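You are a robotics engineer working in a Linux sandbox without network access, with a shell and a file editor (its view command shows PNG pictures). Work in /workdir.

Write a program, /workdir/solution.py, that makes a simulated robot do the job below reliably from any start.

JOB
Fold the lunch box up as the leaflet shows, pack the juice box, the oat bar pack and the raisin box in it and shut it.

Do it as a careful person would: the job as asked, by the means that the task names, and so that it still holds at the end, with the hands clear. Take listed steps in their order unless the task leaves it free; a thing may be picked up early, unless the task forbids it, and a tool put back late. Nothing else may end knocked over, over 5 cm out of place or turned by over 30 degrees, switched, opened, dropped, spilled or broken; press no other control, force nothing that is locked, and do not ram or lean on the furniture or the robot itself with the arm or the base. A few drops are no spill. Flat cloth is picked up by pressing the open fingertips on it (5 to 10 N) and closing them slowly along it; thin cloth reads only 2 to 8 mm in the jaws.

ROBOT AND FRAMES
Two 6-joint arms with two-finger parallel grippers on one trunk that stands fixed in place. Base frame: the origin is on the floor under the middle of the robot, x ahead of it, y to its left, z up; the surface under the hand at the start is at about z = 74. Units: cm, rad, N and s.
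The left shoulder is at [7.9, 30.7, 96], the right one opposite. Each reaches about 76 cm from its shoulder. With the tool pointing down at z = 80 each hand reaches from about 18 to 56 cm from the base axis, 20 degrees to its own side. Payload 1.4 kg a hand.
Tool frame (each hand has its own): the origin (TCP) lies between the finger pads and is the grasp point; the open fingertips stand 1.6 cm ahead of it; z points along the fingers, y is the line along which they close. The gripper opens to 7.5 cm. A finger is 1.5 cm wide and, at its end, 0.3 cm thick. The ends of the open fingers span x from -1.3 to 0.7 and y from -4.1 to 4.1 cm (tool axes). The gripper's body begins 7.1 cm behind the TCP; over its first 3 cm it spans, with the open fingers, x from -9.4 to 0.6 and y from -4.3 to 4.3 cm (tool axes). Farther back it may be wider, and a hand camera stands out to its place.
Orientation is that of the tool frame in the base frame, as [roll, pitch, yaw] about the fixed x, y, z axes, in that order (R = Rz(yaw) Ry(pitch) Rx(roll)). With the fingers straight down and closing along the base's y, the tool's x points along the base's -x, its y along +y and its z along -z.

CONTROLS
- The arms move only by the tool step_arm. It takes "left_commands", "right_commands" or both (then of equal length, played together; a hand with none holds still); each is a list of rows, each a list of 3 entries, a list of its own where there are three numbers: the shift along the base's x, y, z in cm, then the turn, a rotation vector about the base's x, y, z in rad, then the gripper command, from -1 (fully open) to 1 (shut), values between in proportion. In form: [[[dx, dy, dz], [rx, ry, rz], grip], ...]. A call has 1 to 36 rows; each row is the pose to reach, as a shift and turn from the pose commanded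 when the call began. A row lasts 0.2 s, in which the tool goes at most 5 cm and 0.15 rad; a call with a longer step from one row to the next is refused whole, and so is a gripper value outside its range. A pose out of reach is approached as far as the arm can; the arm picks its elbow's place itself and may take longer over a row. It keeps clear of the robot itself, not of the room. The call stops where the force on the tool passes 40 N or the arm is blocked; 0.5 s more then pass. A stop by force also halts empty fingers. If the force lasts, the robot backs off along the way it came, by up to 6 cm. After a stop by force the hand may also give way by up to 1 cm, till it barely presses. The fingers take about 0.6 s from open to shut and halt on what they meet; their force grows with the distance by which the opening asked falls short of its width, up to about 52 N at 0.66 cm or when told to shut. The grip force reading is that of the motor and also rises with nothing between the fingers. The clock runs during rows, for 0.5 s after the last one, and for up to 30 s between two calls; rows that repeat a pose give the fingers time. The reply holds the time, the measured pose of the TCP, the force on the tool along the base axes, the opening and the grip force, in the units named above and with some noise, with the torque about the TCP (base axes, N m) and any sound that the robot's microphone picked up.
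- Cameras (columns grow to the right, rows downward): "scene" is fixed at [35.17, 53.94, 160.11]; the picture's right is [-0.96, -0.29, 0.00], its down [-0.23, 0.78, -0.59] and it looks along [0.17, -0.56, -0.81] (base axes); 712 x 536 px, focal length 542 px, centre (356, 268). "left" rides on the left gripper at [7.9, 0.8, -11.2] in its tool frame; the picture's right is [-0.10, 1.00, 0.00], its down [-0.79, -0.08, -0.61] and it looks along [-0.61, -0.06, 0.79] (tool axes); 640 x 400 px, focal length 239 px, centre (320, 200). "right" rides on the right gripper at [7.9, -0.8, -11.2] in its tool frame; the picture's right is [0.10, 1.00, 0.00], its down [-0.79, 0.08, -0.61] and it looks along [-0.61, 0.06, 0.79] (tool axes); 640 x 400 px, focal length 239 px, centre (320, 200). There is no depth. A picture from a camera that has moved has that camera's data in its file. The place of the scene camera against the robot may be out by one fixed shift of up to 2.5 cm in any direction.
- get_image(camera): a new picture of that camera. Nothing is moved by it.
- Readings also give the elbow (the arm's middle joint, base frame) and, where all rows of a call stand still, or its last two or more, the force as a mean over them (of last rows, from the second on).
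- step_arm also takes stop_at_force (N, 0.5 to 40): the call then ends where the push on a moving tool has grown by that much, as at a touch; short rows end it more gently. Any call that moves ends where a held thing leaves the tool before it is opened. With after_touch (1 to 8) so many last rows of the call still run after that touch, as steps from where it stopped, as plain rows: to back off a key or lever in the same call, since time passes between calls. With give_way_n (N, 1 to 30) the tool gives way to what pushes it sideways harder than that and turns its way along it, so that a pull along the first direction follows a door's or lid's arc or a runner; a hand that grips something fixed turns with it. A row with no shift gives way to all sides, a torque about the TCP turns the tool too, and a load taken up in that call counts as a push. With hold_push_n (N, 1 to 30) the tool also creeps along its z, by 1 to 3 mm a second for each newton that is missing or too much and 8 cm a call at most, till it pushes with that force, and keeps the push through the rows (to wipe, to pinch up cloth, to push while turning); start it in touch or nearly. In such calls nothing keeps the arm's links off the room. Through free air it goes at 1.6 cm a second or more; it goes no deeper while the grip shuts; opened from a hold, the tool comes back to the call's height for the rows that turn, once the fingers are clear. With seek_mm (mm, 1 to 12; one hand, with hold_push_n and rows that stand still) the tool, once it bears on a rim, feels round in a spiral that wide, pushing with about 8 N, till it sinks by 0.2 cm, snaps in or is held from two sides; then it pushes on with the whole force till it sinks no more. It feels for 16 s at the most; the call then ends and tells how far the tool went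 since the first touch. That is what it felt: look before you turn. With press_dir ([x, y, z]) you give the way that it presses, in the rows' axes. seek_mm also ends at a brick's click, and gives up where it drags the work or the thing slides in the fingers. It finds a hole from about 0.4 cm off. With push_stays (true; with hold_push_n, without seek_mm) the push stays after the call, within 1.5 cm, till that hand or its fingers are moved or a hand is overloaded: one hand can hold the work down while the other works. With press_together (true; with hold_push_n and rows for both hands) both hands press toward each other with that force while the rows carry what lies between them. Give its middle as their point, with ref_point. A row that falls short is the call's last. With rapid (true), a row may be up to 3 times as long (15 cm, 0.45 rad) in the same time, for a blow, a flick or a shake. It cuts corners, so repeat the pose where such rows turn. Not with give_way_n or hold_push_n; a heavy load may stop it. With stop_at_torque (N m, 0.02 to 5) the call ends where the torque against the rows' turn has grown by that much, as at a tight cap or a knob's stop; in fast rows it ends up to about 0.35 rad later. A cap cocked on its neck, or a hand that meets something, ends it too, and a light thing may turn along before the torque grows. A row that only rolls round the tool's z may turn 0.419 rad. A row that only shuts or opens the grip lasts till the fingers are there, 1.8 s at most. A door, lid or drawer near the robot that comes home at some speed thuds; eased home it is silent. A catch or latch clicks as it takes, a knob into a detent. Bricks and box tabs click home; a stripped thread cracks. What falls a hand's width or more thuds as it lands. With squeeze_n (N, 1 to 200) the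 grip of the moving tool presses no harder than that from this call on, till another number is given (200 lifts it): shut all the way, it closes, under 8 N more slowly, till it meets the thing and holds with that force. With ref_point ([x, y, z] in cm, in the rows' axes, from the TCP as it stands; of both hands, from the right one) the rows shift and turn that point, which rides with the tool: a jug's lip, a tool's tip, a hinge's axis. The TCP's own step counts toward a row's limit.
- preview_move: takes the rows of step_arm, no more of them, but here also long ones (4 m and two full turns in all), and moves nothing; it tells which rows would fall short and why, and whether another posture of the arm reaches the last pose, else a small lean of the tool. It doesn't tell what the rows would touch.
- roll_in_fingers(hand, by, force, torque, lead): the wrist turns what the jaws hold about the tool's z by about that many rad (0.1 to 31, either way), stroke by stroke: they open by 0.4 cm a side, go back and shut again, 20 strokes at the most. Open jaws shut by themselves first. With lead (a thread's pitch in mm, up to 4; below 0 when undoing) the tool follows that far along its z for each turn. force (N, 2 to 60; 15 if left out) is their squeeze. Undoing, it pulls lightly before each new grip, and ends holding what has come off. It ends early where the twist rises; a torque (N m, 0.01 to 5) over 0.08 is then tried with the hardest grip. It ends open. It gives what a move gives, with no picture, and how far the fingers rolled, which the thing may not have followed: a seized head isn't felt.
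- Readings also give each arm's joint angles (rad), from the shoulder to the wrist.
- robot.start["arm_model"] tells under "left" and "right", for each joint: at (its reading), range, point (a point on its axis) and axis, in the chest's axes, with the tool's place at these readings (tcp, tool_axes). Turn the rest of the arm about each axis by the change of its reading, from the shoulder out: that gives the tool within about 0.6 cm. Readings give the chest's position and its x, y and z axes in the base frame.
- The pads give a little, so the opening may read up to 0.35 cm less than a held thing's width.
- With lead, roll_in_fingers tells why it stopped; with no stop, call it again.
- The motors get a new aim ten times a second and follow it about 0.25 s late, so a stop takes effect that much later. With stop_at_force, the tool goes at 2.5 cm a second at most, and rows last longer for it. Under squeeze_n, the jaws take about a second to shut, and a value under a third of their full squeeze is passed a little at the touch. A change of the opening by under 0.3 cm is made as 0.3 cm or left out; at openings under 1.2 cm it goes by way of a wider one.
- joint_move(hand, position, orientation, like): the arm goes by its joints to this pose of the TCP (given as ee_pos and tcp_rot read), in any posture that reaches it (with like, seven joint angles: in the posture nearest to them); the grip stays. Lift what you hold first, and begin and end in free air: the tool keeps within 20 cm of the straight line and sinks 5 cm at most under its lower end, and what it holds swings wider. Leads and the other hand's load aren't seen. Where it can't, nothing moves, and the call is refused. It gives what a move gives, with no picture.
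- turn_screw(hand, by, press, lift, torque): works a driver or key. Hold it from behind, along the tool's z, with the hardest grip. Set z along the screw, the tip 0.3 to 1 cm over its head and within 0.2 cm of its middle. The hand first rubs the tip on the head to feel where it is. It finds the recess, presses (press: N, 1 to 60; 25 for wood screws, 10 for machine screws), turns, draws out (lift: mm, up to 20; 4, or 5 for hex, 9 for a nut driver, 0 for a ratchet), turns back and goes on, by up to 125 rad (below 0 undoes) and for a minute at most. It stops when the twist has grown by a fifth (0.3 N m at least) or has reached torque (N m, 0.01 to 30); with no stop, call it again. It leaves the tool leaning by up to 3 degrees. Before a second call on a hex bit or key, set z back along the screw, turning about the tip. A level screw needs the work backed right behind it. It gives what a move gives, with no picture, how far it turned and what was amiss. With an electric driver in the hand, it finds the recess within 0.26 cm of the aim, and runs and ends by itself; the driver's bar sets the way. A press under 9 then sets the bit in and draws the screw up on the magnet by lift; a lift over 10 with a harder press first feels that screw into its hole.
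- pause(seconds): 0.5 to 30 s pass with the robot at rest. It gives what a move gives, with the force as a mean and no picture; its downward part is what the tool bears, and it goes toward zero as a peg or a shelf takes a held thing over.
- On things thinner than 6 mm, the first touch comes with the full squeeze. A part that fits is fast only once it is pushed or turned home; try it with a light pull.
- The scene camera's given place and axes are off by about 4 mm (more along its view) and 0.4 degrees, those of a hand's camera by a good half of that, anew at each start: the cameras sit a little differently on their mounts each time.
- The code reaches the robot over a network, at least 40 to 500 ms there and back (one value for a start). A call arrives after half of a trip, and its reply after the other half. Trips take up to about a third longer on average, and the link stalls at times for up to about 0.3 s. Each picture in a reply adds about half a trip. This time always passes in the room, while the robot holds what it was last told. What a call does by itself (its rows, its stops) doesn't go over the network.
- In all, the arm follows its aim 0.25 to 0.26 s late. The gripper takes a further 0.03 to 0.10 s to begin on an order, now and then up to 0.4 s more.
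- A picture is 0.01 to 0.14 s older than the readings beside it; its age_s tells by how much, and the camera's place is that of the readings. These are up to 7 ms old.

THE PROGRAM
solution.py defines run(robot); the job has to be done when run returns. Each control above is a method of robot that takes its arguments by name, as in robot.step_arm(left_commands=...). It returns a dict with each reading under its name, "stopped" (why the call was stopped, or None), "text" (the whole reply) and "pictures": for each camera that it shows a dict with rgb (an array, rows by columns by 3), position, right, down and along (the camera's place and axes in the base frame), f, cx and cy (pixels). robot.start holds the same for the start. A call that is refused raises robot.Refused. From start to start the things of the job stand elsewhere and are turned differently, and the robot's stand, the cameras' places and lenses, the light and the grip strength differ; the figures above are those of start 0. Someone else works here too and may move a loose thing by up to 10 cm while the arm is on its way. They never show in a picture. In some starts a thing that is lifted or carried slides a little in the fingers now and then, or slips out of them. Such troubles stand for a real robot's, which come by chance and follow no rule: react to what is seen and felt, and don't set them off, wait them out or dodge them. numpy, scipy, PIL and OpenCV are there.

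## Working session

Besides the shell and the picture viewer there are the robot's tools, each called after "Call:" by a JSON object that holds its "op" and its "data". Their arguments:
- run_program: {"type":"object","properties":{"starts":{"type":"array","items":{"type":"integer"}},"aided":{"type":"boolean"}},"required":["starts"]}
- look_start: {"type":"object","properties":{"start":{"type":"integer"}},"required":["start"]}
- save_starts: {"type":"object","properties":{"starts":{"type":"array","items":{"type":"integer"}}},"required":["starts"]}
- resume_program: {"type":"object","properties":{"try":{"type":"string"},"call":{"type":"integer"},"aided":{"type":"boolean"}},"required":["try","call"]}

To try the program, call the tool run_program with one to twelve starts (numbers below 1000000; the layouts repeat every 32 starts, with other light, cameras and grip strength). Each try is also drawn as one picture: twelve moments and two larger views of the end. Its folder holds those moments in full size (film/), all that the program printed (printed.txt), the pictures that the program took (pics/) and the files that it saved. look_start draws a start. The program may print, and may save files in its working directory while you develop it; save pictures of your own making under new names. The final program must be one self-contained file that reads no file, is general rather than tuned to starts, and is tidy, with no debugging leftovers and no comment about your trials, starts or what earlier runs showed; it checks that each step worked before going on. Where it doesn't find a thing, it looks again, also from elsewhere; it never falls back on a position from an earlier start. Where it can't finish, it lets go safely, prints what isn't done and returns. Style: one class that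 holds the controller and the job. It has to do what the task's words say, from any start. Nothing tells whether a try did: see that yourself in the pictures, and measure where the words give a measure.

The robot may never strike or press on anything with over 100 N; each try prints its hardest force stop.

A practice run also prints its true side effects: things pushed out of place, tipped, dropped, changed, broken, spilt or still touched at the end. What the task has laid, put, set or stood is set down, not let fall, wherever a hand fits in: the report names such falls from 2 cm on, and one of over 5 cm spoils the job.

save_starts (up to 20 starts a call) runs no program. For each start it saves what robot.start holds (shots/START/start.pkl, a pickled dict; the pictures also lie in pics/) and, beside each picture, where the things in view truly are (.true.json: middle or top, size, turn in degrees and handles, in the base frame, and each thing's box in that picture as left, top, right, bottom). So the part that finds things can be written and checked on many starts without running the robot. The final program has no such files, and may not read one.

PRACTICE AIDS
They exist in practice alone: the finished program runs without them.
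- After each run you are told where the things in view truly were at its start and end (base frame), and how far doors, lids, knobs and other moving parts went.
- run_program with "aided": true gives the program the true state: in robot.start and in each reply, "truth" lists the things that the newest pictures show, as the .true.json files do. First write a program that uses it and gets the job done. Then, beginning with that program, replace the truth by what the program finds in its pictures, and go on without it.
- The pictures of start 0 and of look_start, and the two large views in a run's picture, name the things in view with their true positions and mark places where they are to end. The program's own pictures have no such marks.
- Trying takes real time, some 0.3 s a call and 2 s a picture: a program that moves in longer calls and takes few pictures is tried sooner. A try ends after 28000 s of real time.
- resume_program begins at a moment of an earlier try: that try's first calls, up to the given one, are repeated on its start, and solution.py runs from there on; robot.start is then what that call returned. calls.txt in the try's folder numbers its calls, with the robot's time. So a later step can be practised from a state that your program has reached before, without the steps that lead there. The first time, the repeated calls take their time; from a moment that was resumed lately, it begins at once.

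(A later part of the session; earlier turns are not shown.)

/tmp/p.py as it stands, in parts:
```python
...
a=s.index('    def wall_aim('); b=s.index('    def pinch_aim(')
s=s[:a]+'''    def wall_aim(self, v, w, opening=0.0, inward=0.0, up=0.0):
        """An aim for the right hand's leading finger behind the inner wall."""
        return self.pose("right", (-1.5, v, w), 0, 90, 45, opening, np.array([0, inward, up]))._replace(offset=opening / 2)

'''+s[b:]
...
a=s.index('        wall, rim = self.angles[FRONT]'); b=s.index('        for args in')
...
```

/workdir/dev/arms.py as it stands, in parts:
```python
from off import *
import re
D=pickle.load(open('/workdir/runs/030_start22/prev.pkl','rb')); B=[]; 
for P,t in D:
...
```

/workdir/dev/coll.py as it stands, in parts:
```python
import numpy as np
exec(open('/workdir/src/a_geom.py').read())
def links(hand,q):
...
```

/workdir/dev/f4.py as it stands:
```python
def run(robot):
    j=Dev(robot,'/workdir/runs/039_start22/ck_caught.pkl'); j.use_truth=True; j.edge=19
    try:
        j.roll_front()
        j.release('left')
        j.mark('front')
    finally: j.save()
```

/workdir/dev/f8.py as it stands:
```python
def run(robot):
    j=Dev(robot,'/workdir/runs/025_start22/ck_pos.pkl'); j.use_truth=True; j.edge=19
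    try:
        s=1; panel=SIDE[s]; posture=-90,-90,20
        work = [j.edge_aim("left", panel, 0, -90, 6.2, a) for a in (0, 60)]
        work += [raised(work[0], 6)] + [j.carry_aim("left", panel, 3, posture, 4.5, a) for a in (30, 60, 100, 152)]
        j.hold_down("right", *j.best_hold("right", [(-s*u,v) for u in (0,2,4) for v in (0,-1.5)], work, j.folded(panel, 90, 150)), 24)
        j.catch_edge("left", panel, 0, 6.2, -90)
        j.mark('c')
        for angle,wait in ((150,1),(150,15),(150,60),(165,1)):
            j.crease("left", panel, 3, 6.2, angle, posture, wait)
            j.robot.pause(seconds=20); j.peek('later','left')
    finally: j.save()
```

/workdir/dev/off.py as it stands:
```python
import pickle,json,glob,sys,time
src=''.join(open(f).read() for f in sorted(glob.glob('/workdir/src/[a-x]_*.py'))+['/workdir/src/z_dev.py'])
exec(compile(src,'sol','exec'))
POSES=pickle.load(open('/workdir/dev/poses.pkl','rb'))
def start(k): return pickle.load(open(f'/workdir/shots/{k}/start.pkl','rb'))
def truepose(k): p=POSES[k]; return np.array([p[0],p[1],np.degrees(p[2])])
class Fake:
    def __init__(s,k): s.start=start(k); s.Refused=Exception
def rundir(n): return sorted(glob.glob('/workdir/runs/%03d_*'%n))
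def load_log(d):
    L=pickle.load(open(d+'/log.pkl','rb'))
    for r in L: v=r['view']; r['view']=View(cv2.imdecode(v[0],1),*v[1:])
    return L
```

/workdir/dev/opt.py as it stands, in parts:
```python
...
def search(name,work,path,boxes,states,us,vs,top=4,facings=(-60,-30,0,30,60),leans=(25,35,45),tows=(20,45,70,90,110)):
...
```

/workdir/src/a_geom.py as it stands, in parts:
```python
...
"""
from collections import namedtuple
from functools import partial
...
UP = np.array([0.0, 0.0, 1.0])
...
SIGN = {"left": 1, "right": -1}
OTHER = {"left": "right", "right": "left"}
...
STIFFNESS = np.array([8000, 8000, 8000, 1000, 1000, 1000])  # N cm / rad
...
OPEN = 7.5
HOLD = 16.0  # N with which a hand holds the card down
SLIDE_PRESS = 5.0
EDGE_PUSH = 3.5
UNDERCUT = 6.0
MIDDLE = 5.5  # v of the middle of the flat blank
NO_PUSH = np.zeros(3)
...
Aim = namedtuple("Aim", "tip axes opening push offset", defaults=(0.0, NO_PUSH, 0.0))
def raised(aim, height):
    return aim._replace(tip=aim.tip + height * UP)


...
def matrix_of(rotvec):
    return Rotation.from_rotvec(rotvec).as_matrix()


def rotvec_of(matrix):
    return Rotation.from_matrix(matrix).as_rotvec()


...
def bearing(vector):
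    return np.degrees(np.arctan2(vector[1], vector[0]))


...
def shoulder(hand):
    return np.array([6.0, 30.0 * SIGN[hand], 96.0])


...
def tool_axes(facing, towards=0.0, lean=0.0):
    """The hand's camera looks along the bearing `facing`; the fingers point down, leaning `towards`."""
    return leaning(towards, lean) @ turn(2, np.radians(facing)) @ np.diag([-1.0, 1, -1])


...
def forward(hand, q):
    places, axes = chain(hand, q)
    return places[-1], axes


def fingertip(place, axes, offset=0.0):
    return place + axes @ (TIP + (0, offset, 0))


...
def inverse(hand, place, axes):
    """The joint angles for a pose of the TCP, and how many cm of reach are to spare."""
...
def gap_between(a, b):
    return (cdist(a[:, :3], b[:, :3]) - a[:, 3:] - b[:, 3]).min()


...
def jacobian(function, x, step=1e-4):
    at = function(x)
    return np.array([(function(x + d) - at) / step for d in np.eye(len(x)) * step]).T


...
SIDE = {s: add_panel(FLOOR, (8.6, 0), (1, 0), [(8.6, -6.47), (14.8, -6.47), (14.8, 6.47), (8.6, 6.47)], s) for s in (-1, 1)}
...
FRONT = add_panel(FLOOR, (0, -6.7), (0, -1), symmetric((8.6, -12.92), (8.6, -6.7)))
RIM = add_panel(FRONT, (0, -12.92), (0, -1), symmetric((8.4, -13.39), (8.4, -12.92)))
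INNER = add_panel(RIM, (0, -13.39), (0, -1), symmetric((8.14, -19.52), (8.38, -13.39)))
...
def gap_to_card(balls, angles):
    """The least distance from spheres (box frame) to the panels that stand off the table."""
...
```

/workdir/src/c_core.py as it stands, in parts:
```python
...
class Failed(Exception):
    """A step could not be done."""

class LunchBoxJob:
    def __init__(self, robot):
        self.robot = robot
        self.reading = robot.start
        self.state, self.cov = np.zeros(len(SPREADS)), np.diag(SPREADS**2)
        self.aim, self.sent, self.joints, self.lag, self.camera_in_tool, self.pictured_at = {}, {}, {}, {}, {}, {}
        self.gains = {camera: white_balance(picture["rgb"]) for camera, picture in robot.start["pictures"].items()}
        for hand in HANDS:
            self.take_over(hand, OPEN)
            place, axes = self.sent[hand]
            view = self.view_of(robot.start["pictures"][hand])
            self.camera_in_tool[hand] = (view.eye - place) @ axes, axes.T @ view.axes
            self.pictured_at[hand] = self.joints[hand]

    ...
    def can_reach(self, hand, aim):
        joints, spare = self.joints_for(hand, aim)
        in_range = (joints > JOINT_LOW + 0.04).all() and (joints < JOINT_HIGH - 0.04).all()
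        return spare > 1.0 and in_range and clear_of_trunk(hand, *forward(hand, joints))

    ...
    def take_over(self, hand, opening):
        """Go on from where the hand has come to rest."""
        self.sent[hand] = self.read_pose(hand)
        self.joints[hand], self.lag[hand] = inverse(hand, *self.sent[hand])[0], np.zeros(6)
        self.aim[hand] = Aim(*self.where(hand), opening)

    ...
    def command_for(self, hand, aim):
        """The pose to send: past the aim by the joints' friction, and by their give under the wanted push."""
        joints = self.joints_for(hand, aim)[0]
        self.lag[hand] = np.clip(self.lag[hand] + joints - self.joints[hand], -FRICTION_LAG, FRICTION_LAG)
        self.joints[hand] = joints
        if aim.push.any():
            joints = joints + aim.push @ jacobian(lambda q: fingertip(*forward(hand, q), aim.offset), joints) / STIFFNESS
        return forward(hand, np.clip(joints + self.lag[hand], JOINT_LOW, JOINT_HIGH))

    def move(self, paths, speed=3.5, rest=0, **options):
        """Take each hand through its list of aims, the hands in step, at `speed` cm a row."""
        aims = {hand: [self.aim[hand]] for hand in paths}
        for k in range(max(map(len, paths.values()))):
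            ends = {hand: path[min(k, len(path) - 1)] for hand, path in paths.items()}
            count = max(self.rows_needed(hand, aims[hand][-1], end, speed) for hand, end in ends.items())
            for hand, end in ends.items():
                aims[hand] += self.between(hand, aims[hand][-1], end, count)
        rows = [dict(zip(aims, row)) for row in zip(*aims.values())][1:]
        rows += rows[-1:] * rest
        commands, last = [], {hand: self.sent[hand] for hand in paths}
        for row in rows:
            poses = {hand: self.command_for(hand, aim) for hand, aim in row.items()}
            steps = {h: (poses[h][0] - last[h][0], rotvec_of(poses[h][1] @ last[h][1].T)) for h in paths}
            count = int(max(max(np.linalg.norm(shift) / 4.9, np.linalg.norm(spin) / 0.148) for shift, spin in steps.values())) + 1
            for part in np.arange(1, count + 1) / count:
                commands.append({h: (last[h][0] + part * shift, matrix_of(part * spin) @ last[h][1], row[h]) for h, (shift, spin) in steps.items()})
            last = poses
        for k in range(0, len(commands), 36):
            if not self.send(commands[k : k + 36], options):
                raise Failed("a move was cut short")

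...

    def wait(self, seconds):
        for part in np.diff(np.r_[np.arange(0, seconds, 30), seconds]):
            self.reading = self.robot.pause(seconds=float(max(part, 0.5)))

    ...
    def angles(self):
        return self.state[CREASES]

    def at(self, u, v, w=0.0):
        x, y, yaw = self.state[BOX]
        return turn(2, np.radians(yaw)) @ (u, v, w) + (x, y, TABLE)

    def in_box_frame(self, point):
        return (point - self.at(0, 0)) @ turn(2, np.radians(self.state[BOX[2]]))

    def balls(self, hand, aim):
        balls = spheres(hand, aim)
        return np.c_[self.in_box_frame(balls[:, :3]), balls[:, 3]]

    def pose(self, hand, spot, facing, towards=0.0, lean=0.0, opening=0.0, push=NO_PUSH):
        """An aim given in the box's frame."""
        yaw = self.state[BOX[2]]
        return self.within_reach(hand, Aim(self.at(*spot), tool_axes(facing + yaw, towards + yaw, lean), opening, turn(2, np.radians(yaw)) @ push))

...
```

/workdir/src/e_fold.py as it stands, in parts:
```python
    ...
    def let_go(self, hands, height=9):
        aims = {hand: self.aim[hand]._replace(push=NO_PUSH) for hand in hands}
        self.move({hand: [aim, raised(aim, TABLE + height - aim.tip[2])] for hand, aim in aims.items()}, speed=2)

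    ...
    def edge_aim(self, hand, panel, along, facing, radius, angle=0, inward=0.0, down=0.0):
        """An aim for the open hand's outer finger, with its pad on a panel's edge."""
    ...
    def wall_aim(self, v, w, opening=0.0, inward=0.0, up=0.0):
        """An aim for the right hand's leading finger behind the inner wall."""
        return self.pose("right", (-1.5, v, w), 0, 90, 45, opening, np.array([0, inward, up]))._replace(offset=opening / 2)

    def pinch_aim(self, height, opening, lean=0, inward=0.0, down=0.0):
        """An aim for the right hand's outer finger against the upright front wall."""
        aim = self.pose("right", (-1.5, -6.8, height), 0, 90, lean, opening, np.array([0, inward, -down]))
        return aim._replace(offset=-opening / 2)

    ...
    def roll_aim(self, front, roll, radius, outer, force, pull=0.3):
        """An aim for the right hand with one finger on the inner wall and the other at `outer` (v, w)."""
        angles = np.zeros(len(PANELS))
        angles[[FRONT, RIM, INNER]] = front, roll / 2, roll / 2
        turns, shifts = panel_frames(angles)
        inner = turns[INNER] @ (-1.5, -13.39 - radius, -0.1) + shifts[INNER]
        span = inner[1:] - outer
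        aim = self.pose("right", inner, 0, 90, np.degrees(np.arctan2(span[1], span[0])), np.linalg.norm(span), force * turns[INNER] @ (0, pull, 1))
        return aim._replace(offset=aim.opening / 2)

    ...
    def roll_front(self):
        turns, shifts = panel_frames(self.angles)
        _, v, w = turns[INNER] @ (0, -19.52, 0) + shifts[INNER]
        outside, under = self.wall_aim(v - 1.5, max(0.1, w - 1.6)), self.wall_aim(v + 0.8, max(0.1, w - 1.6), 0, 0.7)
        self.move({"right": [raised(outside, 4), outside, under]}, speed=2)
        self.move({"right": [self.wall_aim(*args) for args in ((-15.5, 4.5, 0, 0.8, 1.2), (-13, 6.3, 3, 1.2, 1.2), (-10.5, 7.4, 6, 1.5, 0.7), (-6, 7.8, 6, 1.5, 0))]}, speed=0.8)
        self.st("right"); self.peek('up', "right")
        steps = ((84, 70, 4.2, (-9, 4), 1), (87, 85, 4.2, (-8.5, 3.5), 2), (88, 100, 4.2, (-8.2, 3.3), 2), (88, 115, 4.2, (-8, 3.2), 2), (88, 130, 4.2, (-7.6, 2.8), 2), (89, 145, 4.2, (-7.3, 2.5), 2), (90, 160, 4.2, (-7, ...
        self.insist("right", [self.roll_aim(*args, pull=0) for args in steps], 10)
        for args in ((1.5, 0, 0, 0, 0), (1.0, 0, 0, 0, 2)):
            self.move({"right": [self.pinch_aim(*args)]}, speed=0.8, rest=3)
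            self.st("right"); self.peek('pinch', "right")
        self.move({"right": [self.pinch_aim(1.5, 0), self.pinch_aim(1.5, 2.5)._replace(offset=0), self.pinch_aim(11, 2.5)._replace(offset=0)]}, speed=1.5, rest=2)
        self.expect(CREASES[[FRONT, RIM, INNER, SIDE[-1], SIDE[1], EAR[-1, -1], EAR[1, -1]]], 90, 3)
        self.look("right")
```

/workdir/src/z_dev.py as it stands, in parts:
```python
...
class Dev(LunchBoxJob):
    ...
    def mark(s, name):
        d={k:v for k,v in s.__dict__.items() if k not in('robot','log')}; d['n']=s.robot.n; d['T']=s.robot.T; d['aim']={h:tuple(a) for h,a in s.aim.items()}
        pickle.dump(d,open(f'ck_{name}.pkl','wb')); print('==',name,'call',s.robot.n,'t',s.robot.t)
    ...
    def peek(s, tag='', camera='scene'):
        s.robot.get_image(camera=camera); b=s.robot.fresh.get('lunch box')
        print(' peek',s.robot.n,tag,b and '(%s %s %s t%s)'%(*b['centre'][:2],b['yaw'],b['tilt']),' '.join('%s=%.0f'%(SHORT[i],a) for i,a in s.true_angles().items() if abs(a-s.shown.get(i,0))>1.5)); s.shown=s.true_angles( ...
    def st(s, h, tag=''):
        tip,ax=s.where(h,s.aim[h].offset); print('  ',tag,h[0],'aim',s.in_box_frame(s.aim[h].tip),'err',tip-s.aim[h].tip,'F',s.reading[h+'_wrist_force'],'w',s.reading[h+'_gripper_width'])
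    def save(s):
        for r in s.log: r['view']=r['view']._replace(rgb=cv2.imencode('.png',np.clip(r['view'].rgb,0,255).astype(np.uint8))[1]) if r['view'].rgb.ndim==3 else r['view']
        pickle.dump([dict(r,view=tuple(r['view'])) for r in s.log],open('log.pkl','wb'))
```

```bash
cd /workdir && cat runs/045*/calls.txt | tail -4; cat > dev/t13.py <<'E'
exec(open('off.py').read())
class R: 
    start={}; Refused=Exception
def rep(j,h,a):
    p0=j.command_for(h,a._replace(push=NO_PUSH)); p1=j.command_for(h,a)
    print(h,a.push,p1[0]-p0[0],np.linalg.norm(p1[0]-p0[0]),np.linalg.norm(rotvec_of(p1[1]@p0[1].T)), np.degrees(inverse(h,*p1)[0]-inverse(h,*p0)[0]))
j=Dev(R(),'/workdir/runs/039_start22/ck_caught.pkl')
rep(j,'left',j.aim['left'])
j=Dev(R(),'/workdir/runs/025_start22/ck_pos.pkl')
for F in (10,16,20,24): rep(j,'right',Aim(j.at(-4,0,.2),tool_axes(120,30,34),0,-F*UP))
E
cd dev; python3 t13.py; grep -l "blocked" ../runs/*/printed.txt
```

```text
32 75.6 s get_image
33 79.7 s step_arm
34 85.2 s step_arm
35 88.5 s step_arm
left [ -0.  -0. -24.] [-10.7   3.4  -6.5] 12.917796232043722 0.4524142382970927 [ 0.   6.   3.8 15.2  9.5 -2.1]
right [ -0.  -0. -10.] [-2.8 -3.4 -4.7] 6.472139040870305 0.18480178392356608 [ 0.   3.5  2.   4.2 -4.9  1.2]
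right [ -0.  -0. -16.] [-4.6 -5.8 -7.2] 10.276259771272144 0.29632095205327585 [-0.   5.6  3.1  6.7 -7.8  2. ]
right [ -0.  -0. -20.] [-5.8 -7.4 -8.6] 12.769185059740053 0.370894609691164 [ 0.   7.   3.9  8.4 -9.8  2.4]
right [ -0.  -0. -24.] [-7.1 -9.1 -9.9] 15.22203015340892 0.44562876865708345 [  0.    8.5   4.7  10.  -11.7   2.9]
../runs/032_start22/printed.txt
../runs/045_start22/printed.txt
```

```bash
cd /workdir && grep -B6 "blocked" runs/032*/printed.txt | cut -c1-260 | head -20; tail -8 runs/032*/calls.txt; grep -n "self.move" runs/032*/solution.py | tail -22 | cut -c1-220
```

```text
True
 look 82 l 124/157 box [38.5 13.1  0.3] (38.4 13.2 0.0 t0) 
 look 83 r 147/211 box [38.4 13.1  0.2] (38.4 13.2 0.0 t0) 
== a call 84 t 220.9
   pin (array([ 4. , -2.5,  0.2]), np.float64(3.7), 39, 78, 44)
 look 89 l 90/167 BAD [38.4 13.1  0.2] (38.4 13.3 0.0 t0) 
   ! 91 {'stopped': 'stopped in row 14 (right hand): the arm was blocked (hand on something outside); the commanded pose is now the measured one', 'stops so far': 1, 'stopped in row 14 (right hand)': 'the arm
84 220.9 s step_arm
85 224.0 s step_arm
86 228.8 s step_arm
87 231.1 s step_arm
88 235.9 s step_arm
89 236.1 s get_image
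90 239.2 s step_arm
91 243.3 s step_arm
689:            self.move({hand: [self.parked(hand)]})
696:                self.move({hand: [self.within_reach(hand, Aim(spot, tool_axes(outward + facing, outward, 12), OPEN))]}, rest=3)
700:            self.move({hand: [self.parked(hand)]})
710:        self.move({hand: self.route(hand, raised(aim, 1.5), height) for hand, aim in aims.items()})
711:        self.move({hand: [aim, aim._replace(push=-force * UP)] for hand, aim in aims.items()}, speed=1)
742:        self.move({hand: aims, OTHER[hand]: [hold._replace(push=np.append(-0.55 * aim.push[:2], -HOLD)) for aim in aims]}, **options)
750:        self.move({hand: self.route(hand, self.parked(hand), 12) for hand in hands})
754:        self.move({hand: [aim, raised(aim, TABLE + height - aim.tip[2])] for hand, aim in aims.items()}, speed=2)
805:        self.move(pulls, speed=1.5, rest=1)
833:            self.move({hand: self.route(hand, raised(aim(length + 1), 5), 9 if attempt == 0 else 5)}, rest=2)
835:            self.move({hand: [raised(aim(length + 1), 1)]})
875:        self.move({hand: [raised(outside, 5)._replace(opening=self.aim[hand].opening), raised(outside, 5), outside]})
877:        self.move({hand: arc}, speed=0.7, rest=int(5 * wait))
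882:        self.move({hand: back + [clear, raised(clear, 5)]}, speed=1.5, rest=2)
894:        self.move({hand: self.route(hand, raised(aim(3.0, 5.2, 4.4), 6), 9)}, rest=2)
897:        self.move({hand: sweep[:1]})
899:            self.move({hand: [a]}, speed=0.7); self.peek('', hand)
900:        self.move({hand: [aim(-3.2, -2.4, 1.0), aim(0.2 - gap, -3.0, 0.2)]}, speed=0.7, rest=5)
902:        self.move({hand: [aim(-3.2, -2.4, 1.4)] + sweep[:1:-1] + [aim(-1.0, 6.5, 2.3), raised(aim(-1.0, 6.5, 2.3), 6)]}, speed=1.5, rest=2)
```

```bash
cd /workdir && python3 - <<'E'
s=open('/workdir/src/e_fold.py').read()
s=s.replace('''        self.move({hand: [aim, aim._replace(push=-force * UP)] for hand, aim in aims.items()}, speed=1)
''','''        self.move({hand: [aim] for hand, aim in aims.items()}, speed=1)
        self.move({hand: [aim._replace(push=-force * UP)] for hand, aim in aims.items()}, speed=2)
''')
open('/workdir/src/e_fold.py','w').write(s)
E
./mk f8
```

```text
(no output)
```

Call:
{"op": "resume_program", "data": {"try": "025_start22", "call": 32, "aided": true}}

```text
start 22: the program crashed; ended at 89 s after 4 calls; force stops 0; side effects: lunch box is still touched; picture: runs/046_start22/film.png
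truly, at the start (base frame, cm): lunch box middle [38.9, 14.1, 74.1], turned 13.0 degrees; juice box middle [52.2, -18.5, 75.5], turned -35.0 degrees; lunch box inside top [38.9, 14.2, 74.2], turned 13.0 degrees; oat bar pack middle [36.4, -24.3, 74.9], turned -127.0 degrees; raisin box middle [22.9, -16.9, 75.0], turned 37.0 degrees; lunch box left side middle [27.5, 11.4, 74.1], turned to -0.0 degrees (shut 90.0, open 0.0); lunch box left front ear middle [29.6, 2.3, 74.1], turned to -0.0 degrees (shut 90.0, open 0.0); lunch box left back ear middle [25.4, 20.6, 74.1], turned to 0.0 degrees (shut 90.0, open 0.0); lunch box front wall middle [41.1, 4.5, 74.1], turned to -0.0 degrees (shut 90.0, open 0.0); lunch box back wall middle [36.7, 23.6, 74.1], turned to -0.0 degrees (shut 90.0, open 0.0); lunch box wall top middle [41.9, 1.2, 74.1], turned to -0.0 degrees (shut 90.0, open 0.0); lunch box inner wall middle [42.6, -2.0, 74.1], turned to -0.0 degrees (shut 90.0, open 0.0); lunch box right side middle [50.3, 16.7, 74.1], turned to -0.0 degrees (shut 90.0, open 0.0); lunch box left lid wing middle [24.2, 30.8, 74.1], turned to 0.0 degrees (shut 90.0, open 0.0); lunch box lid middle [34.6, 32.8, 74.1], turned to 0.0 degrees (shut 90.0, open 0.0); lunch box right front ear middle [52.4, 7.5, 74.1], turned to -0.0 degrees (shut 90.0, open 0.0)
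truly, at the end (base frame, cm): lunch box middle [36.8, 15.7, 74.1], turned 6.0 degrees; juice box middle [52.2, -18.5, 75.5], turned -35.0 degrees; lunch box inside top [36.8, 15.8, 74.2], turned 6.0 degrees; oat bar pack middle [36.4, -24.3, 74.9], turned -127.0 degrees; lunch box left side middle [25.2, 14.4, 74.1], turned to 0.1 degrees (shut 90.0, open 0.0); lunch box front wall middle [37.9, 5.9, 74.1], turned to 0.0 degrees (shut 90.0, open 0.0); lunch box left front ear middle [26.2, 5.1, 74.1], turned to 0.0 degrees (shut 90.0, open 0.0); lunch box back wall middle [35.8, 25.4, 74.1], turned to 0.0 degrees (shut 90.0, open 0.0); lunch box left back ear middle [24.2, 23.8, 74.1], turned to 0.1 degrees (shut 90.0, open 0.0); lunch box right side middle [48.5, 16.9, 74.1], turned to 0.0 degrees (shut 90.0, open 0.0); lunch box right front ear middle [49.4, 7.5, 74.1], turned to 0.0 degrees (shut 90.0, open 0.0); lunch box right back ear middle [47.5, 26.3, 74.1], turned to 0.0 degrees (shut 90.0, open 0.0); lunch box lid middle [34.8, 34.8, 74.1], turned to -0.0 degrees (shut 90.0, open 0.0); lunch box left lid wing middle [24.3, 34.1, 74.1], turned to 0.0 degrees (shut 90.0, open 0.0); lunch box lid flap middle [33.9, 43.8, 74.1], turned to 0.0 degrees (shut 90.0, open 0.0); lunch box right lid wing middle [45.3, 36.3, 74.1], turned to 0.0 degrees (shut 90.0, open 0.0)
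truly, parts that move: lunch box left side turns from 90 (shut) to 0 (open) degrees: -0 at the start, -0 to 0.1 on the way, 0.1 at the end; lunch box left front ear turns from 90 (shut) to 0 (open) degrees: -0 at the start, -0 to -0 on the way, 0 at the end; lunch box left back ear turns from 90 (shut) to 0 (open) degrees: 0 at the start, 0 to 0.1 on the way, 0.1 at the end; lunch box front wall turns from 90 (shut) to 0 (open) degrees: -0 at the start, -0 to -0 on the way, 0 at the end; lunch box back wall turns from 90 (shut) to 0 (open) degrees: -0 at the start, -0 to -0 on the way, 0 at the end; lunch box wall top turns from 90 (shut) to 0 (open) degrees: -0 at the start, -0.1 to -0 on the way, -0.1 at the end; lunch box inner wall turns from 90 (shut) to 0 (open) degrees: -0 at the start, -0 to 0.1 on the way, 0.1 at the end; lunch box right side turns from 90 (shut) to 0 (open) degrees: -0 at the start, -0 to -0 on the way, 0 at the end
   pin (array([-4. ,  0. ,  0.2]), np.float64(4.45), 120, 30, 34)
   ! 36 {'stopped': 'stopped in row 4 (right hand): the arm was blocked (hand on something outside); the commanded pose is now the measured one', 'stops so far': 1, 'stopped in row 4 (right hand)': 'the arm w
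Traceback (most recent call last):
  File "solution.py", line 1071, in run
    j.hold_down("right", *j.best_hold("right", [(-s*u,v) for u in (0,2,4) for v in (0,-1.5)], work, j.folded(panel, 90, 150)), 24)
    ~~~~~~~~~~~^^^^^^^^^^^^^^^^^^^^^^^^^^^^^^^^^^^^^^^^^^^^^^^^^^^^^^^^^^^^^^^^^^^^^^^^^^^^^^^^^^^^^^^^^^^^^^^^^^^^^^^^^^^^^^^^^^^
  File "solution.py", line 767, in hold_down
    self.press({hand: best}, force)
    ~~~~~~~~~~^^^^^^^^^^^^^^^^^^^^^
  File "solution.py", line 743, in press
    self.move({hand: [aim._replace(push=-force * UP)] for hand, aim in aims.items()}, speed=2)
    ~~~~~~~~~^^^^^^^^^^^^^^^^^^^^^^^^^^^^^^^^^^^^^^^^^^^^^^^^^^^^^^^^^^^^^^^^^^^^^^^^^^^^^^^^^
  File "solution.py", line 526, in move
    raise Failed("a move was cut short")
<run_path>.Failed: a move was cut short
```

```bash
cd /workdir && python3 - <<'E'
s=open('/workdir/src/c_core.py').read()
s=s.replace('''            joints = joints + aim.push @ jacobian(lambda q: fingertip(*forward(hand, q), aim.offset), joints) / STIFFNESS
''','''            slope = jacobian(lambda q: fingertip(*forward(hand, q), aim.offset), joints)
            give = aim.push @ slope / STIFFNESS
            joints = joints + give * min(1, MOST_GIVE / np.linalg.norm(slope @ give))
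''')
open('/workdir/src/c_core.py','w').write(s)
s=open('/workdir/src/a_geom.py').read()
s=s.replace('''HOLD = 16.0  # N with which a hand holds the card down
''','''MOST_GIVE = 12.5  # an arm that trails its command by much more counts as blocked
''').replace('EDGE_PUSH = 3.5\n','')
open('/workdir/src/a_geom.py','w').write(s)
E
./mk f8
```

```text
(no output)
```

Call:
{"op": "resume_program", "data": {"try": "025_start22", "call": 32, "aided": true}}

```text
start 22: the program ran to its end; ended at 349 s after 63 calls; force stops 0; side effects: lunch box is still touched; picture: runs/047_start22/film.png
truly, at the start (base frame, cm): lunch box middle [38.9, 14.1, 74.1], turned 13.0 degrees; juice box middle [52.2, -18.5, 75.5], turned -35.0 degrees; lunch box inside top [38.9, 14.2, 74.2], turned 13.0 degrees; oat bar pack middle [36.4, -24.3, 74.9], turned -127.0 degrees; raisin box middle [22.9, -16.9, 75.0], turned 37.0 degrees; lunch box left side middle [27.5, 11.4, 74.1], turned to -0.0 degrees (shut 90.0, open 0.0); lunch box left front ear middle [29.6, 2.3, 74.1], turned to -0.0 degrees (shut 90.0, open 0.0); lunch box left back ear middle [25.4, 20.6, 74.1], turned to 0.0 degrees (shut 90.0, open 0.0); lunch box front wall middle [41.1, 4.5, 74.1], turned to -0.0 degrees (shut 90.0, open 0.0); lunch box back wall middle [36.7, 23.6, 74.1], turned to -0.0 degrees (shut 90.0, open 0.0); lunch box wall top middle [41.9, 1.2, 74.1], turned to -0.0 degrees (shut 90.0, open 0.0); lunch box inner wall middle [42.6, -2.0, 74.1], turned to -0.0 degrees (shut 90.0, open 0.0); lunch box right side middle [50.3, 16.7, 74.1], turned to -0.0 degrees (shut 90.0, open 0.0); lunch box left lid wing middle [24.2, 30.8, 74.1], turned to 0.0 degrees (shut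 90.0, open 0.0); lunch box lid middle [34.6, 32.8, 74.1], turned to 0.0 degrees (shut 90.0, open 0.0); lunch box right front ear middle [52.4, 7.5, 74.1], turned to -0.0 degrees (shut 90.0, open 0.0)
truly, at the end (base frame, cm): lunch box middle [36.5, 15.8, 74.1], turned 6.0 degrees; juice box middle [52.2, -18.5, 75.5], turned -35.0 degrees; lunch box inside top [36.5, 15.9, 74.2], turned 6.0 degrees; oat bar pack middle [36.4, -24.3, 74.9], turned -127.0 degrees; raisin box middle [22.9, -16.9, 75.0], turned 37.0 degrees; lunch box left side middle [24.8, 14.5, 74.1], turned to 0.2 degrees (shut 90.0, open 0.0); lunch box front wall middle [37.5, 6.0, 74.1], turned to 0.0 degrees (shut 90.0, open 0.0); lunch box right side middle [45.2, 16.7, 77.2], turned to 85.9 degrees (shut 90.0, open 0.0); lunch box left front ear middle [25.9, 5.2, 74.1], turned to 0.1 degrees (shut 90.0, open 0.0); lunch box back wall middle [35.4, 25.5, 74.1], turned to 0.1 degrees (shut 90.0, open 0.0); lunch box left back ear middle [23.9, 23.9, 74.1], turned to 0.3 degrees (shut 90.0, open 0.0); lunch box right back ear middle [44.3, 26.1, 77.2], turned to -1.3 degrees (shut 90.0, open 0.0); lunch box wall top middle [37.9, 2.7, 74.1], turned to -0.1 degrees (shut 90.0, open 0.0); lunch box right front ear middle [46.3, 7.4, 77.2], turned to -1.3 degrees (shut 90.0, open 0.0); lunch box inner wall middle [38.2, -0.6, 74.1], turned to 0.0 degrees (shut 90.0, open 0.0); lunch box lid middle [34.4, 34.9, 74.1], turned to -0.1 degrees (shut 90.0, open 0.0)
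truly, parts that move: lunch box left side turns from 90 (shut) to 0 (open) degrees: -0 at the start, -0 to 0.2 on the way, 0.2 at the end; lunch box left front ear turns from 90 (shut) to 0 (open) degrees: -0 at the start, -0 to 0.1 on the way, 0.1 at the end; lunch box left back ear turns from 90 (shut) to 0 (open) degrees: 0 at the start, 0 to 0.3 on the way, 0.3 at the end; lunch box front wall turns from 90 (shut) to 0 (open) degrees: -0 at the start, -0 to 0.3 on the way, 0 at the end; lunch box back wall turns from 90 (shut) to 0 (open) degrees: -0 at the start, -0 to 0.1 on the way, 0.1 at the end; lunch box wall top turns from 90 (shut) to 0 (open) degrees: -0 at the start, -0.1 to -0 on the way, -0.1 at the end; lunch box inner wall turns from 90 (shut) to 0 (open) degrees: -0 at the start, -0 to 0.1 on the way, 0 at the end; lunch box right side turns from 90 (shut) to 0 (open) degrees: -0 at the start, -0 to 144.4 on the way, 85.9 at the end
   pin (array([-4. ,  0. ,  0.2]), np.float64(4.45), 120, 30, 34)
    r aim [-4.   0.   0.2] err [-0.3 -0.4 -0.4] F [0.5, -1.1, 19.3] w 0.0
 look 38 l 124/144 box [36.7 15.8  6.2] (36.8 15.7 6.0 t0) 
    l aim [13.6  0.   3. ] err [-7.5  0.6 -1.5] F [4.9, -1.1, -1.3] w 5.36
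 peek 42  (36.7 15.7 6.0 t0) 
    l aim [11.6 -0.   5. ] err [-1.5  0.1 -0.6] F [2.0, -0.8, -0.9] w 3.55
 peek 47  (36.7 15.7 6.0 t0) 
 look 50 l 125/145 box [36.6 15.9  6.3] (36.7 15.7 6.0 t0) S+=-0
    l aim [13.6  0.   3. ] err [-7.9  0.9 -1.7] F [0.5, -0.5, -0.9] w 5.36
 peek 54  (36.5 15.7 6.0 t0) S+=2
    l aim [11.6 -0.   5. ] err [-0.2 -0.  -0.5] F [2.6, -1.0, 0.3] w 3.51
 peek 59  (36.4 15.7 6.0 t0) S+=58
 look 62 l 100/128 box [36.4 15.9  6.3] (36.4 15.7 6.0 t0) 
== c call 62 t 134.2
    l aim [4.7 3.  2.2] err [0.4 0.1 0.5] F [1.3, 1.8, 4.8] w 0.0
 peek 66 held (36.4 15.7 6.0 t0) S+=143 Ef+=-10 Eb+=-10
 look 68 l 113/125 box [36.7 16.   6.3] (36.4 15.7 6.0 t0) 
 peek 70 later (36.4 15.7 6.0 t0) S+=80 Ef+=-1 Eb+=-1
    l aim [4.7 3.  2.2] err [0.3 0.1 0.4] F [1.6, 1.8, 3.8] w 0.0
 peek 74 held (36.4 15.7 6.0 t0) S+=143 Ef+=-11 Eb+=-11
 look 76 l 120/132 box [36.7 16.1  6.3] (36.4 15.7 6.0 t0) S+=85
 peek 78 later (36.4 15.7 6.0 t0) S+=85 Ef+=-0 Eb+=-0
    l aim [4.7 3.  2.2] err [0.3 0.1 0.3] F [2.1, 0.6, 4.1] w 0.0
 peek 83 held (36.4 15.8 6.0 t0) S+=143 Ef+=-11 Eb+=-11
 look 85 l 119/129 box [36.7 16.   6.3] (36.4 15.8 6.0 t0) S+=85
 peek 87 later (36.5 15.8 6.0 t0) S+=85 Ef+=-1 Eb+=-1
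    l aim [4.3 3.  1.2] err [ 1.3 -0.   0.9] F [2.0, 1.7, 6.1] w 0.0
 peek 91 held (36.5 15.8 6.0 t0) S+=144 Ef+=-13 Eb+=-13
 look 93 l 111/128 box [36.7 16.   6.3] (36.5 15.8 6.0 t0) S+=86
 peek 95 later (36.5 15.8 6.0 t0) S+=86 Ef+=-1 Eb+=-1
```

```bash
cd /workdir && cat > dev/t13.py <<'E'
exec(open('off.py').read())
class R: 
    start={}; Refused=Exception
j=Dev(R(),'/workdir/runs/039_start22/ck_caught.pkl')
def best(hand,spots,work,folds,leans=(0,12,24,34,44)):
    other, aims = np.vstack([j.balls(OTHER[hand], aim) for aim in work]), []
    for spot, facing, towards, lean in product(spots, range(-110,111,22), range(-120,121,30), leans):
        tip = j.at(*spot)
        outward = bearing(tip - shoulder(hand))
        aims.append((Aim(tip, tool_axes(outward - SIGN[hand] * facing, outward - SIGN[hand] * towards, lean)),spot,facing,towards,lean))
    out=[]
    for a in aims:
        if j.can_reach(hand,a[0]):
            b=j.balls(hand,a[0]); far=np.linalg.norm(b[:,:3]-j.in_box_frame(a[0].tip),axis=1)>2.5
            out.append((round(gap_between(b,other),1),round(min(gap_to_card(b[far],f) for f in folds),1),round((b[far,2]-b[far,3]).min(),1),*a[1:]))
    out.sort(key=lambda o:-min(o[0],2*o[1]+1,o[2]+2,4.5)+o[-1]/100)
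    return out[:3]
ang=j.angles.copy(); ang[[SIDE[-1],SIDE[1]]]=86
done=ang.copy(); done[[FRONT,RIM,INNER]]=90
for u0 in (-6.5,-1.5,2):
  for f in (0,):
    w=[j.pose('right',(u0,-6.5,1.5),f,90,0,0.6)]
    print(u0,best('left',[(u,-6.5,6.6) for u in (-7.5,7.5)],w,[done]))
print('pin on front')
folds=[]
for b in (60,90,115):
    a=ang.copy(); a[[FRONT,RIM,INNER]]=0,b-20,20; folds.append(a)
work=[j.edge_aim('right',RIM,0,0,6.6,a) for a in (0,32)]+[j.wall_aim(-11.5,2.7)]
print(best('left',[(u,v,0.2) for u in (-1,0,1) for v in (-8,-9)],work,folds,(12,24,34,44)))
E
cd dev; time python3 t13.py
```

```text
-6.5 [(np.float64(2.7), np.float64(2.1), np.float64(8.4), (7.5, -6.5, 6.6), 44, 90, 44), (np.float64(2.5), np.float64(1.1), np.float64(7.3), (7.5, -6.5, 6.6), -110, 120, 24), (np.float64(2.1), np.float64(1.3), np.float64(7.6), (7.5, -6.5, 6.6), 0, 90, 34)]
-1.5 [(np.float64(3.2), np.float64(1.3), np.float64(6.6), (-7.5, -6.5, 6.6), -88, 30, 44), (np.float64(2.5), np.float64(1.1), np.float64(6.6), (-7.5, -6.5, 6.6), -110, 30, 34), (np.float64(2.2), np.float64(1.5), np.float64(5.7), (-7.5, -6.5, 6.6), -110, 60, 34)]
2 [(np.float64(3.6), np.float64(1.3), np.float64(6.6), (-7.5, -6.5, 6.6), -88, 30, 44), (np.float64(3.3), np.float64(1.5), np.float64(5.7), (-7.5, -6.5, 6.6), -110, 60, 34), (np.float64(3.4), np.float64(2.1), np.float64(7.2), (-7.5, -6.5, 6.6), -66, 30, 44)]
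pin on front
[(np.float64(3.1), np.float64(0.9), np.float64(0.9), (-1, -8, 0.2), -66, 60, 24), (np.float64(3.2), np.float64(0.9), np.float64(1.0), (1, -8, 0.2), -88, 30, 24), (np.float64(3.1), np.float64(0.9), np.float64(0.7), (0, -8, 0.2), -88, 60, 24)]
real	0m21.078s
user	0m20.808s
sys	0m0.128s
```

```bash
cd /workdir && sed -i 's/inner = turns\[INNER\] @ (-1.5,/inner = turns[INNER] @ (1,/; s/self.pose("right", (-1.5, v, w)/self.pose("right", (1, v, w)/; s/self.pose("right", (-1.5, -6.8, height)/self.pose("right", (1, -6.8, height)/' src/e_fold.py && python3 - <<'E'
s=open('/workdir/src/e_fold.py').read()
i=s.index('        for args in ((1.5, 0, 0, 0, 0), (1.0, 0, 0, 0, 2)):')
s=s[:i]+'''        self.move({"right": [self.pose("right", (1, -6.5, 1.5), 0)]}, rest=3, squeeze_n=6)
        self.st("right"); self.peek('pinch', "right")
        self.mark('pinched')

'''
s=s.replace("(90, 160, 4.2, (-7, 2.2), 1), (90, 178, 4.5, (-6.9, 1.7), 0.1))","(90, 160, 4.2, (-7, 2.2), 1))")
open('/workdir/src/e_fold.py','w').write(s)
E
cat > dev/f4.py <<'E'
def run(robot):
    j=Dev(robot,'/workdir/runs/039_start22/ck_caught.pkl'); j.use_truth=True; j.edge=19
    try:
        j.roll_front()
        j.let_go(['left'],10)
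        tip=j.at(-7,-6.4,6.5); o=bearing(tip-shoulder('left'))
        a=Aim(tip,tool_axes(o+88,o-30,44))
        j.move({'left':[raised(a,4)._replace(tip=j.at(-7,-2,10)),raised(a,2)]},rest=2); j.peek('over','left')
        for F in (2,6,10,15,20,25):
            j.move({'left':[a._replace(push=-F*UP)]},speed=1,rest=1); j.st('left'); j.peek(F,'right')
        j.peek('','left')
        j.move({'left':[a,raised(a,4)]})
        j.move({'right':[j.pose("right", (1, -6.5, 1.5), 0,opening=2.5),j.pose("right", (1, -6.5, 10), 0,opening=2.5)]},squeeze_n=200)
        j.peek('','right')
    finally: j.save()
E
./mk f4
```

```text
(no output)
```

Call:
{"op": "resume_program", "data": {"try": "039_start22", "call": 195, "aided": true}}

```text
start 22: the program crashed; ended at 540 s after 22 calls; force stops 0; side effects: lunch box is still touched; lunch box front is still touched; lunch box inner is still touched; picture: runs/048_start22/film.png
truly, at the start (base frame, cm): lunch box middle [38.9, 14.1, 74.1], turned 13.0 degrees; juice box middle [52.2, -18.5, 75.5], turned -35.0 degrees; lunch box inside top [38.9, 14.2, 74.2], turned 13.0 degrees; oat bar pack middle [36.4, -24.3, 74.9], turned -127.0 degrees; raisin box middle [22.9, -16.9, 75.0], turned 37.0 degrees; lunch box left side middle [27.5, 11.4, 74.1], turned to -0.0 degrees (shut 90.0, open 0.0); lunch box left front ear middle [29.6, 2.3, 74.1], turned to -0.0 degrees (shut 90.0, open 0.0); lunch box left back ear middle [25.4, 20.6, 74.1], turned to 0.0 degrees (shut 90.0, open 0.0); lunch box front wall middle [41.1, 4.5, 74.1], turned to -0.0 degrees (shut 90.0, open 0.0); lunch box back wall middle [36.7, 23.6, 74.1], turned to -0.0 degrees (shut 90.0, open 0.0); lunch box wall top middle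 [41.9, 1.2, 74.1], turned to -0.0 degrees (shut 90.0, open 0.0); lunch box inner wall middle [42.6, -2.0, 74.1], turned to -0.0 degrees (shut 90.0, open 0.0); lunch box right side middle [50.3, 16.7, 74.1], turned to -0.0 degrees (shut 90.0, open 0.0); lunch box left lid wing middle [24.2, 30.8, 74.1], turned to 0.0 degrees (shut 90.0, open 0.0); lunch box lid middle [34.6, 32.8, 74.1], turned to 0.0 degrees (shut 90.0, open 0.0); lunch box right front ear middle [52.4, 7.5, 74.1], turned to -0.0 degrees (shut 90.0, open 0.0)
truly, at the end (base frame, cm): lunch box middle [40.7, 18.1, 74.1], turned -1.0 degrees; juice box middle [52.2, -18.5, 75.5], turned -35.0 degrees; lunch box inside top [40.7, 18.2, 74.2], turned -1.0 degrees; oat bar pack middle [36.4, -24.3, 74.9], turned -127.0 degrees; lunch box front wall middle [40.6, 11.3, 77.3], turned to 89.9 degrees (shut 90.0, open 0.0); lunch box inner wall middle [40.6, 12.7, 77.9], turned to 121.0 degrees (shut 90.0, open 0.0); lunch box wall top middle [40.6, 11.5, 80.5], turned to 38.5 degrees (shut 90.0, open 0.0); lunch box left front ear middle [34.8, 11.7, 77.4], turned to 89.6 degrees (shut 90.0, open 0.0); lunch box right back ear middle [46.7, 24.6, 77.3], turned to 86.2 degrees (shut 90.0, open 0.0); lunch box right side middle [49.5, 17.9, 77.2], turned to 87.2 degrees (shut 90.0, open 0.0); lunch box back wall middle [41.0, 27.9, 74.1], turned to 0.1 degrees (shut 90.0, open 0.0); lunch box left back ear middle [35.1, 24.8, 77.3], turned to 86.3 degrees (shut 90.0, open 0.0); lunch box left side middle [32.0, 18.3, 77.2], turned to 87.4 degrees (shut 90.0, open 0.0); lunch box lid middle [41.2, 37.3, 74.1], turned to -0.0 degrees (shut 90.0, open 0.0); lunch box right lid wing middle [51.7, 37.5, 74.1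], turned to 0.0 degrees (shut 90.0, open 0.0); lunch box left lid wing middle [30.6, 37.9, 74.1], turned to 0.1 degrees (shut 90.0, open 0.0)
truly, parts that move: lunch box left side turns from 90 (shut) to 0 (open) degrees: -0 at the start, -0 to 87.4 on the way, 87.4 at the end; lunch box left front ear turns from 90 (shut) to 0 (open) degrees: -0 at the start, -0 to 89.6 on the way, 89.6 at the end; lunch box left back ear turns from 90 (shut) to 0 (open) degrees: 0 at the start, 0 to 86.4 on the way, 86.3 at the end; lunch box front wall turns from 90 (shut) to 0 (open) degrees: -0 at the start, -0 to 91.9 on the way, 89.9 at the end; lunch box back wall turns from 90 (shut) to 0 (open) degrees: -0 at the start, -0 to 0.2 on the way, 0.1 at the end; lunch box wall top turns from 90 (shut) to 0 (open) degrees: -0 at the start, -0 to 38.5 on the way, 38.5 at the end; lunch box inner wall turns from 90 (shut) to 0 (open) degrees: -0 at the start, -0 to 121 on the way, 121 at the end; lunch box right side turns from 90 (shut) to 0 (open) degrees: -0 at the start, -0 to 87.2 on the way, 87.2 at the end
    r aim [ 1.  -6.   7.8] err [0.1 0.6 1. ] F [0.9, 0.2, 0.3] w 5.98
 peek 198 up (40.6 17.8 -1.0 t0) S-=83 S+=78 Eb-=86 Ef+=87 Eb+=86 F=75 R=16 I=51
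   push [ 0.   0.4 -0.9]
    r aim [ 1.  -3.4  8.6] err [0.1 0.  0.1] F [-2.9, -2.2, 1.6] w 7.25
 peek 200  (40.6 17.8 -1.0 t0) Ef+=93 F=90 R=14 I=45
   push [-0.1  0.2 -2.1]
    r aim [ 1.  -2.6  7.3] err [ 0.1 -0.1  0.3] F [-3.4, -2.5, 3.2] w 7.25
 peek 202  (40.6 17.8 -1.0 t0) Ef+=98 F=92 R=16 I=56
   push [-0.7  0.8 -5.5]
    r aim [ 1.  -2.4  6.1] err [ 0.1 -0.3  0.5] F [1.2, -2.5, 5.6] w 6.48
 peek 207  (40.6 17.8 -1.0 t0) S+=81 Ef+=100 I=72
   push [-1.2  0.9 -9.9]
    r aim [ 1.  -2.6  5. ] err [ 0.1 -0.2  1. ] F [2.2, -3.0, 12.0] w 5.69
 peek 212  (40.6 17.8 -1.0 t0) S+=83 I=80
   push [-1.2  0.6 -9.9]
    r aim [ 1.  -3.1  4. ] err [0.1 0.3 1.8] F [-1.5, -3.6, 12.3] w 4.63
 peek 214  (40.6 17.8 -1.0 t0) I=85
   push [-1.1 -0.1 -9.9]
    r aim [ 1.  -3.8  3.1] err [0.1 0.4 2.4] F [3.3, -0.4, 17.3] w 3.82
 peek 216  (40.6 17.8 -1.0 t0) Ef+=97 R=5 I=100
   ! 217 {'stopped': 'stopped in row 1 (right hand): the held thing left the tool; the commanded pose is now the measured one', 'stopped in row 1 (right hand)': 'the held thing left the tool; the commanded pos
Traceback (most recent call last):
  File "solution.py", line 1066, in run
    j.roll_front()
    ~~~~~~~~~~~~^^
  File "solution.py", line 1008, in roll_front
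    self.insist("right", [self.roll_aim(*args, pull=0) for args in steps], 10)
    ~~~~~~~~~~~^^^^^^^^^^^^^^^^^^^^^^^^^^^^^^^^^^^^^^^^^^^^^^^^^^^^^^^^^^^^^^^
  File "solution.py", line 993, in insist
    self.move({hand: [aim._replace(push=push * min(1, most / np.linalg.norm(push)))]}, speed=0.8)
    ~~~~~~~~~^^^^^^^^^^^^^^^^^^^^^^^^^^^^^^^^^^^^^^^^^^^^^^^^^^^^^^^^^^^^^^^^^^^^^^^^^^^^^^^^^^^^
  File "solution.py", line 527, in move
    raise Failed("a move was cut short")
<run_path>.Failed: a move was cut short
```

```bash
cd /workdir && python3 - <<'E'
s=open('/workdir/src/c_core.py').read()
a=s.index("        rows += rows[-1:] * rest\n"); b=s.index("    def wait(self")
s=s[:a]+'''        rows = [{hand: (*self.command_for(hand, aim), aim) for hand, aim in row.items()} for row in rows + rows[-1:] * rest]
        while rows:
            rows = self.short_steps(rows)
            rows = rows[self.send(rows[:36], options) :]

    def short_steps(self, rows):
        """The rows of poses, with more put in wherever a step is longer than the robot allows."""
        result, last = [], self.sent
        for row in rows:
            steps = {h: (row[h][0] - last[h][0], rotvec_of(row[h][1] @ last[h][1].T)) for h in row}
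            count = int(max(max(np.linalg.norm(shift) / 4.9, np.linalg.norm(spin) / 0.148) for shift, spin in steps.values())) + 1
            for part in np.arange(1, count + 1) / count:
                result.append({h: (last[h][0] + part * shift, matrix_of(part * spin) @ last[h][1], row[h][2]) for h, (shift, spin) in steps.items()})
            last = row
        return result

    def send(self, rows, options):
        """Play the rows and tell how many were done. Card that springs from between the fingers is no reason to stop."""
        calls = {}
        for hand in rows[0]:
            origin, origin_axes = self.sent[hand]
            calls[hand + "_commands"] = [
                [(place - origin).tolist(), rotvec_of(axes @ origin_axes.T).tolist(), float(1 - 2 * aim.opening / OPEN)]
                for place, axes, aim in (row[hand] for row in rows)
            ]
        self.reading = self.robot.step_arm(**calls, **options)
        trouble = self.reading["stopped"] or next((key for key in self.reading if "out of reach" in key), "")
        row = re.search(r"row (\\d+)", trouble)
        done = min(len(rows), int(row.group(1))) if row else len(rows)
        for hand, (place, axes, aim) in rows[done - 1].items():
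            self.sent[hand], self.aim[hand] = (place, axes), aim
            if trouble:
                self.take_over(hand, aim.opening)
        if trouble and (self.carrying or "left the tool" not in trouble):
            raise Failed(trouble)
        return done

'''+s[b:]
s=s.replace('''class LunchBoxJob:
    def __init__(self, robot):
        self.robot = robot
''','''class LunchBoxJob:
    carrying = False

    def __init__(self, robot):
        self.robot = robot
''')
open('/workdir/src/c_core.py','w').write(s)
s=open('/workdir/src/a_geom.py').read()
s=s.replace('from collections import namedtuple','import re\nfrom collections import namedtuple')
open('/workdir/src/a_geom.py','w').write(s)
E
./mk f4
```

```text
(no output)
```

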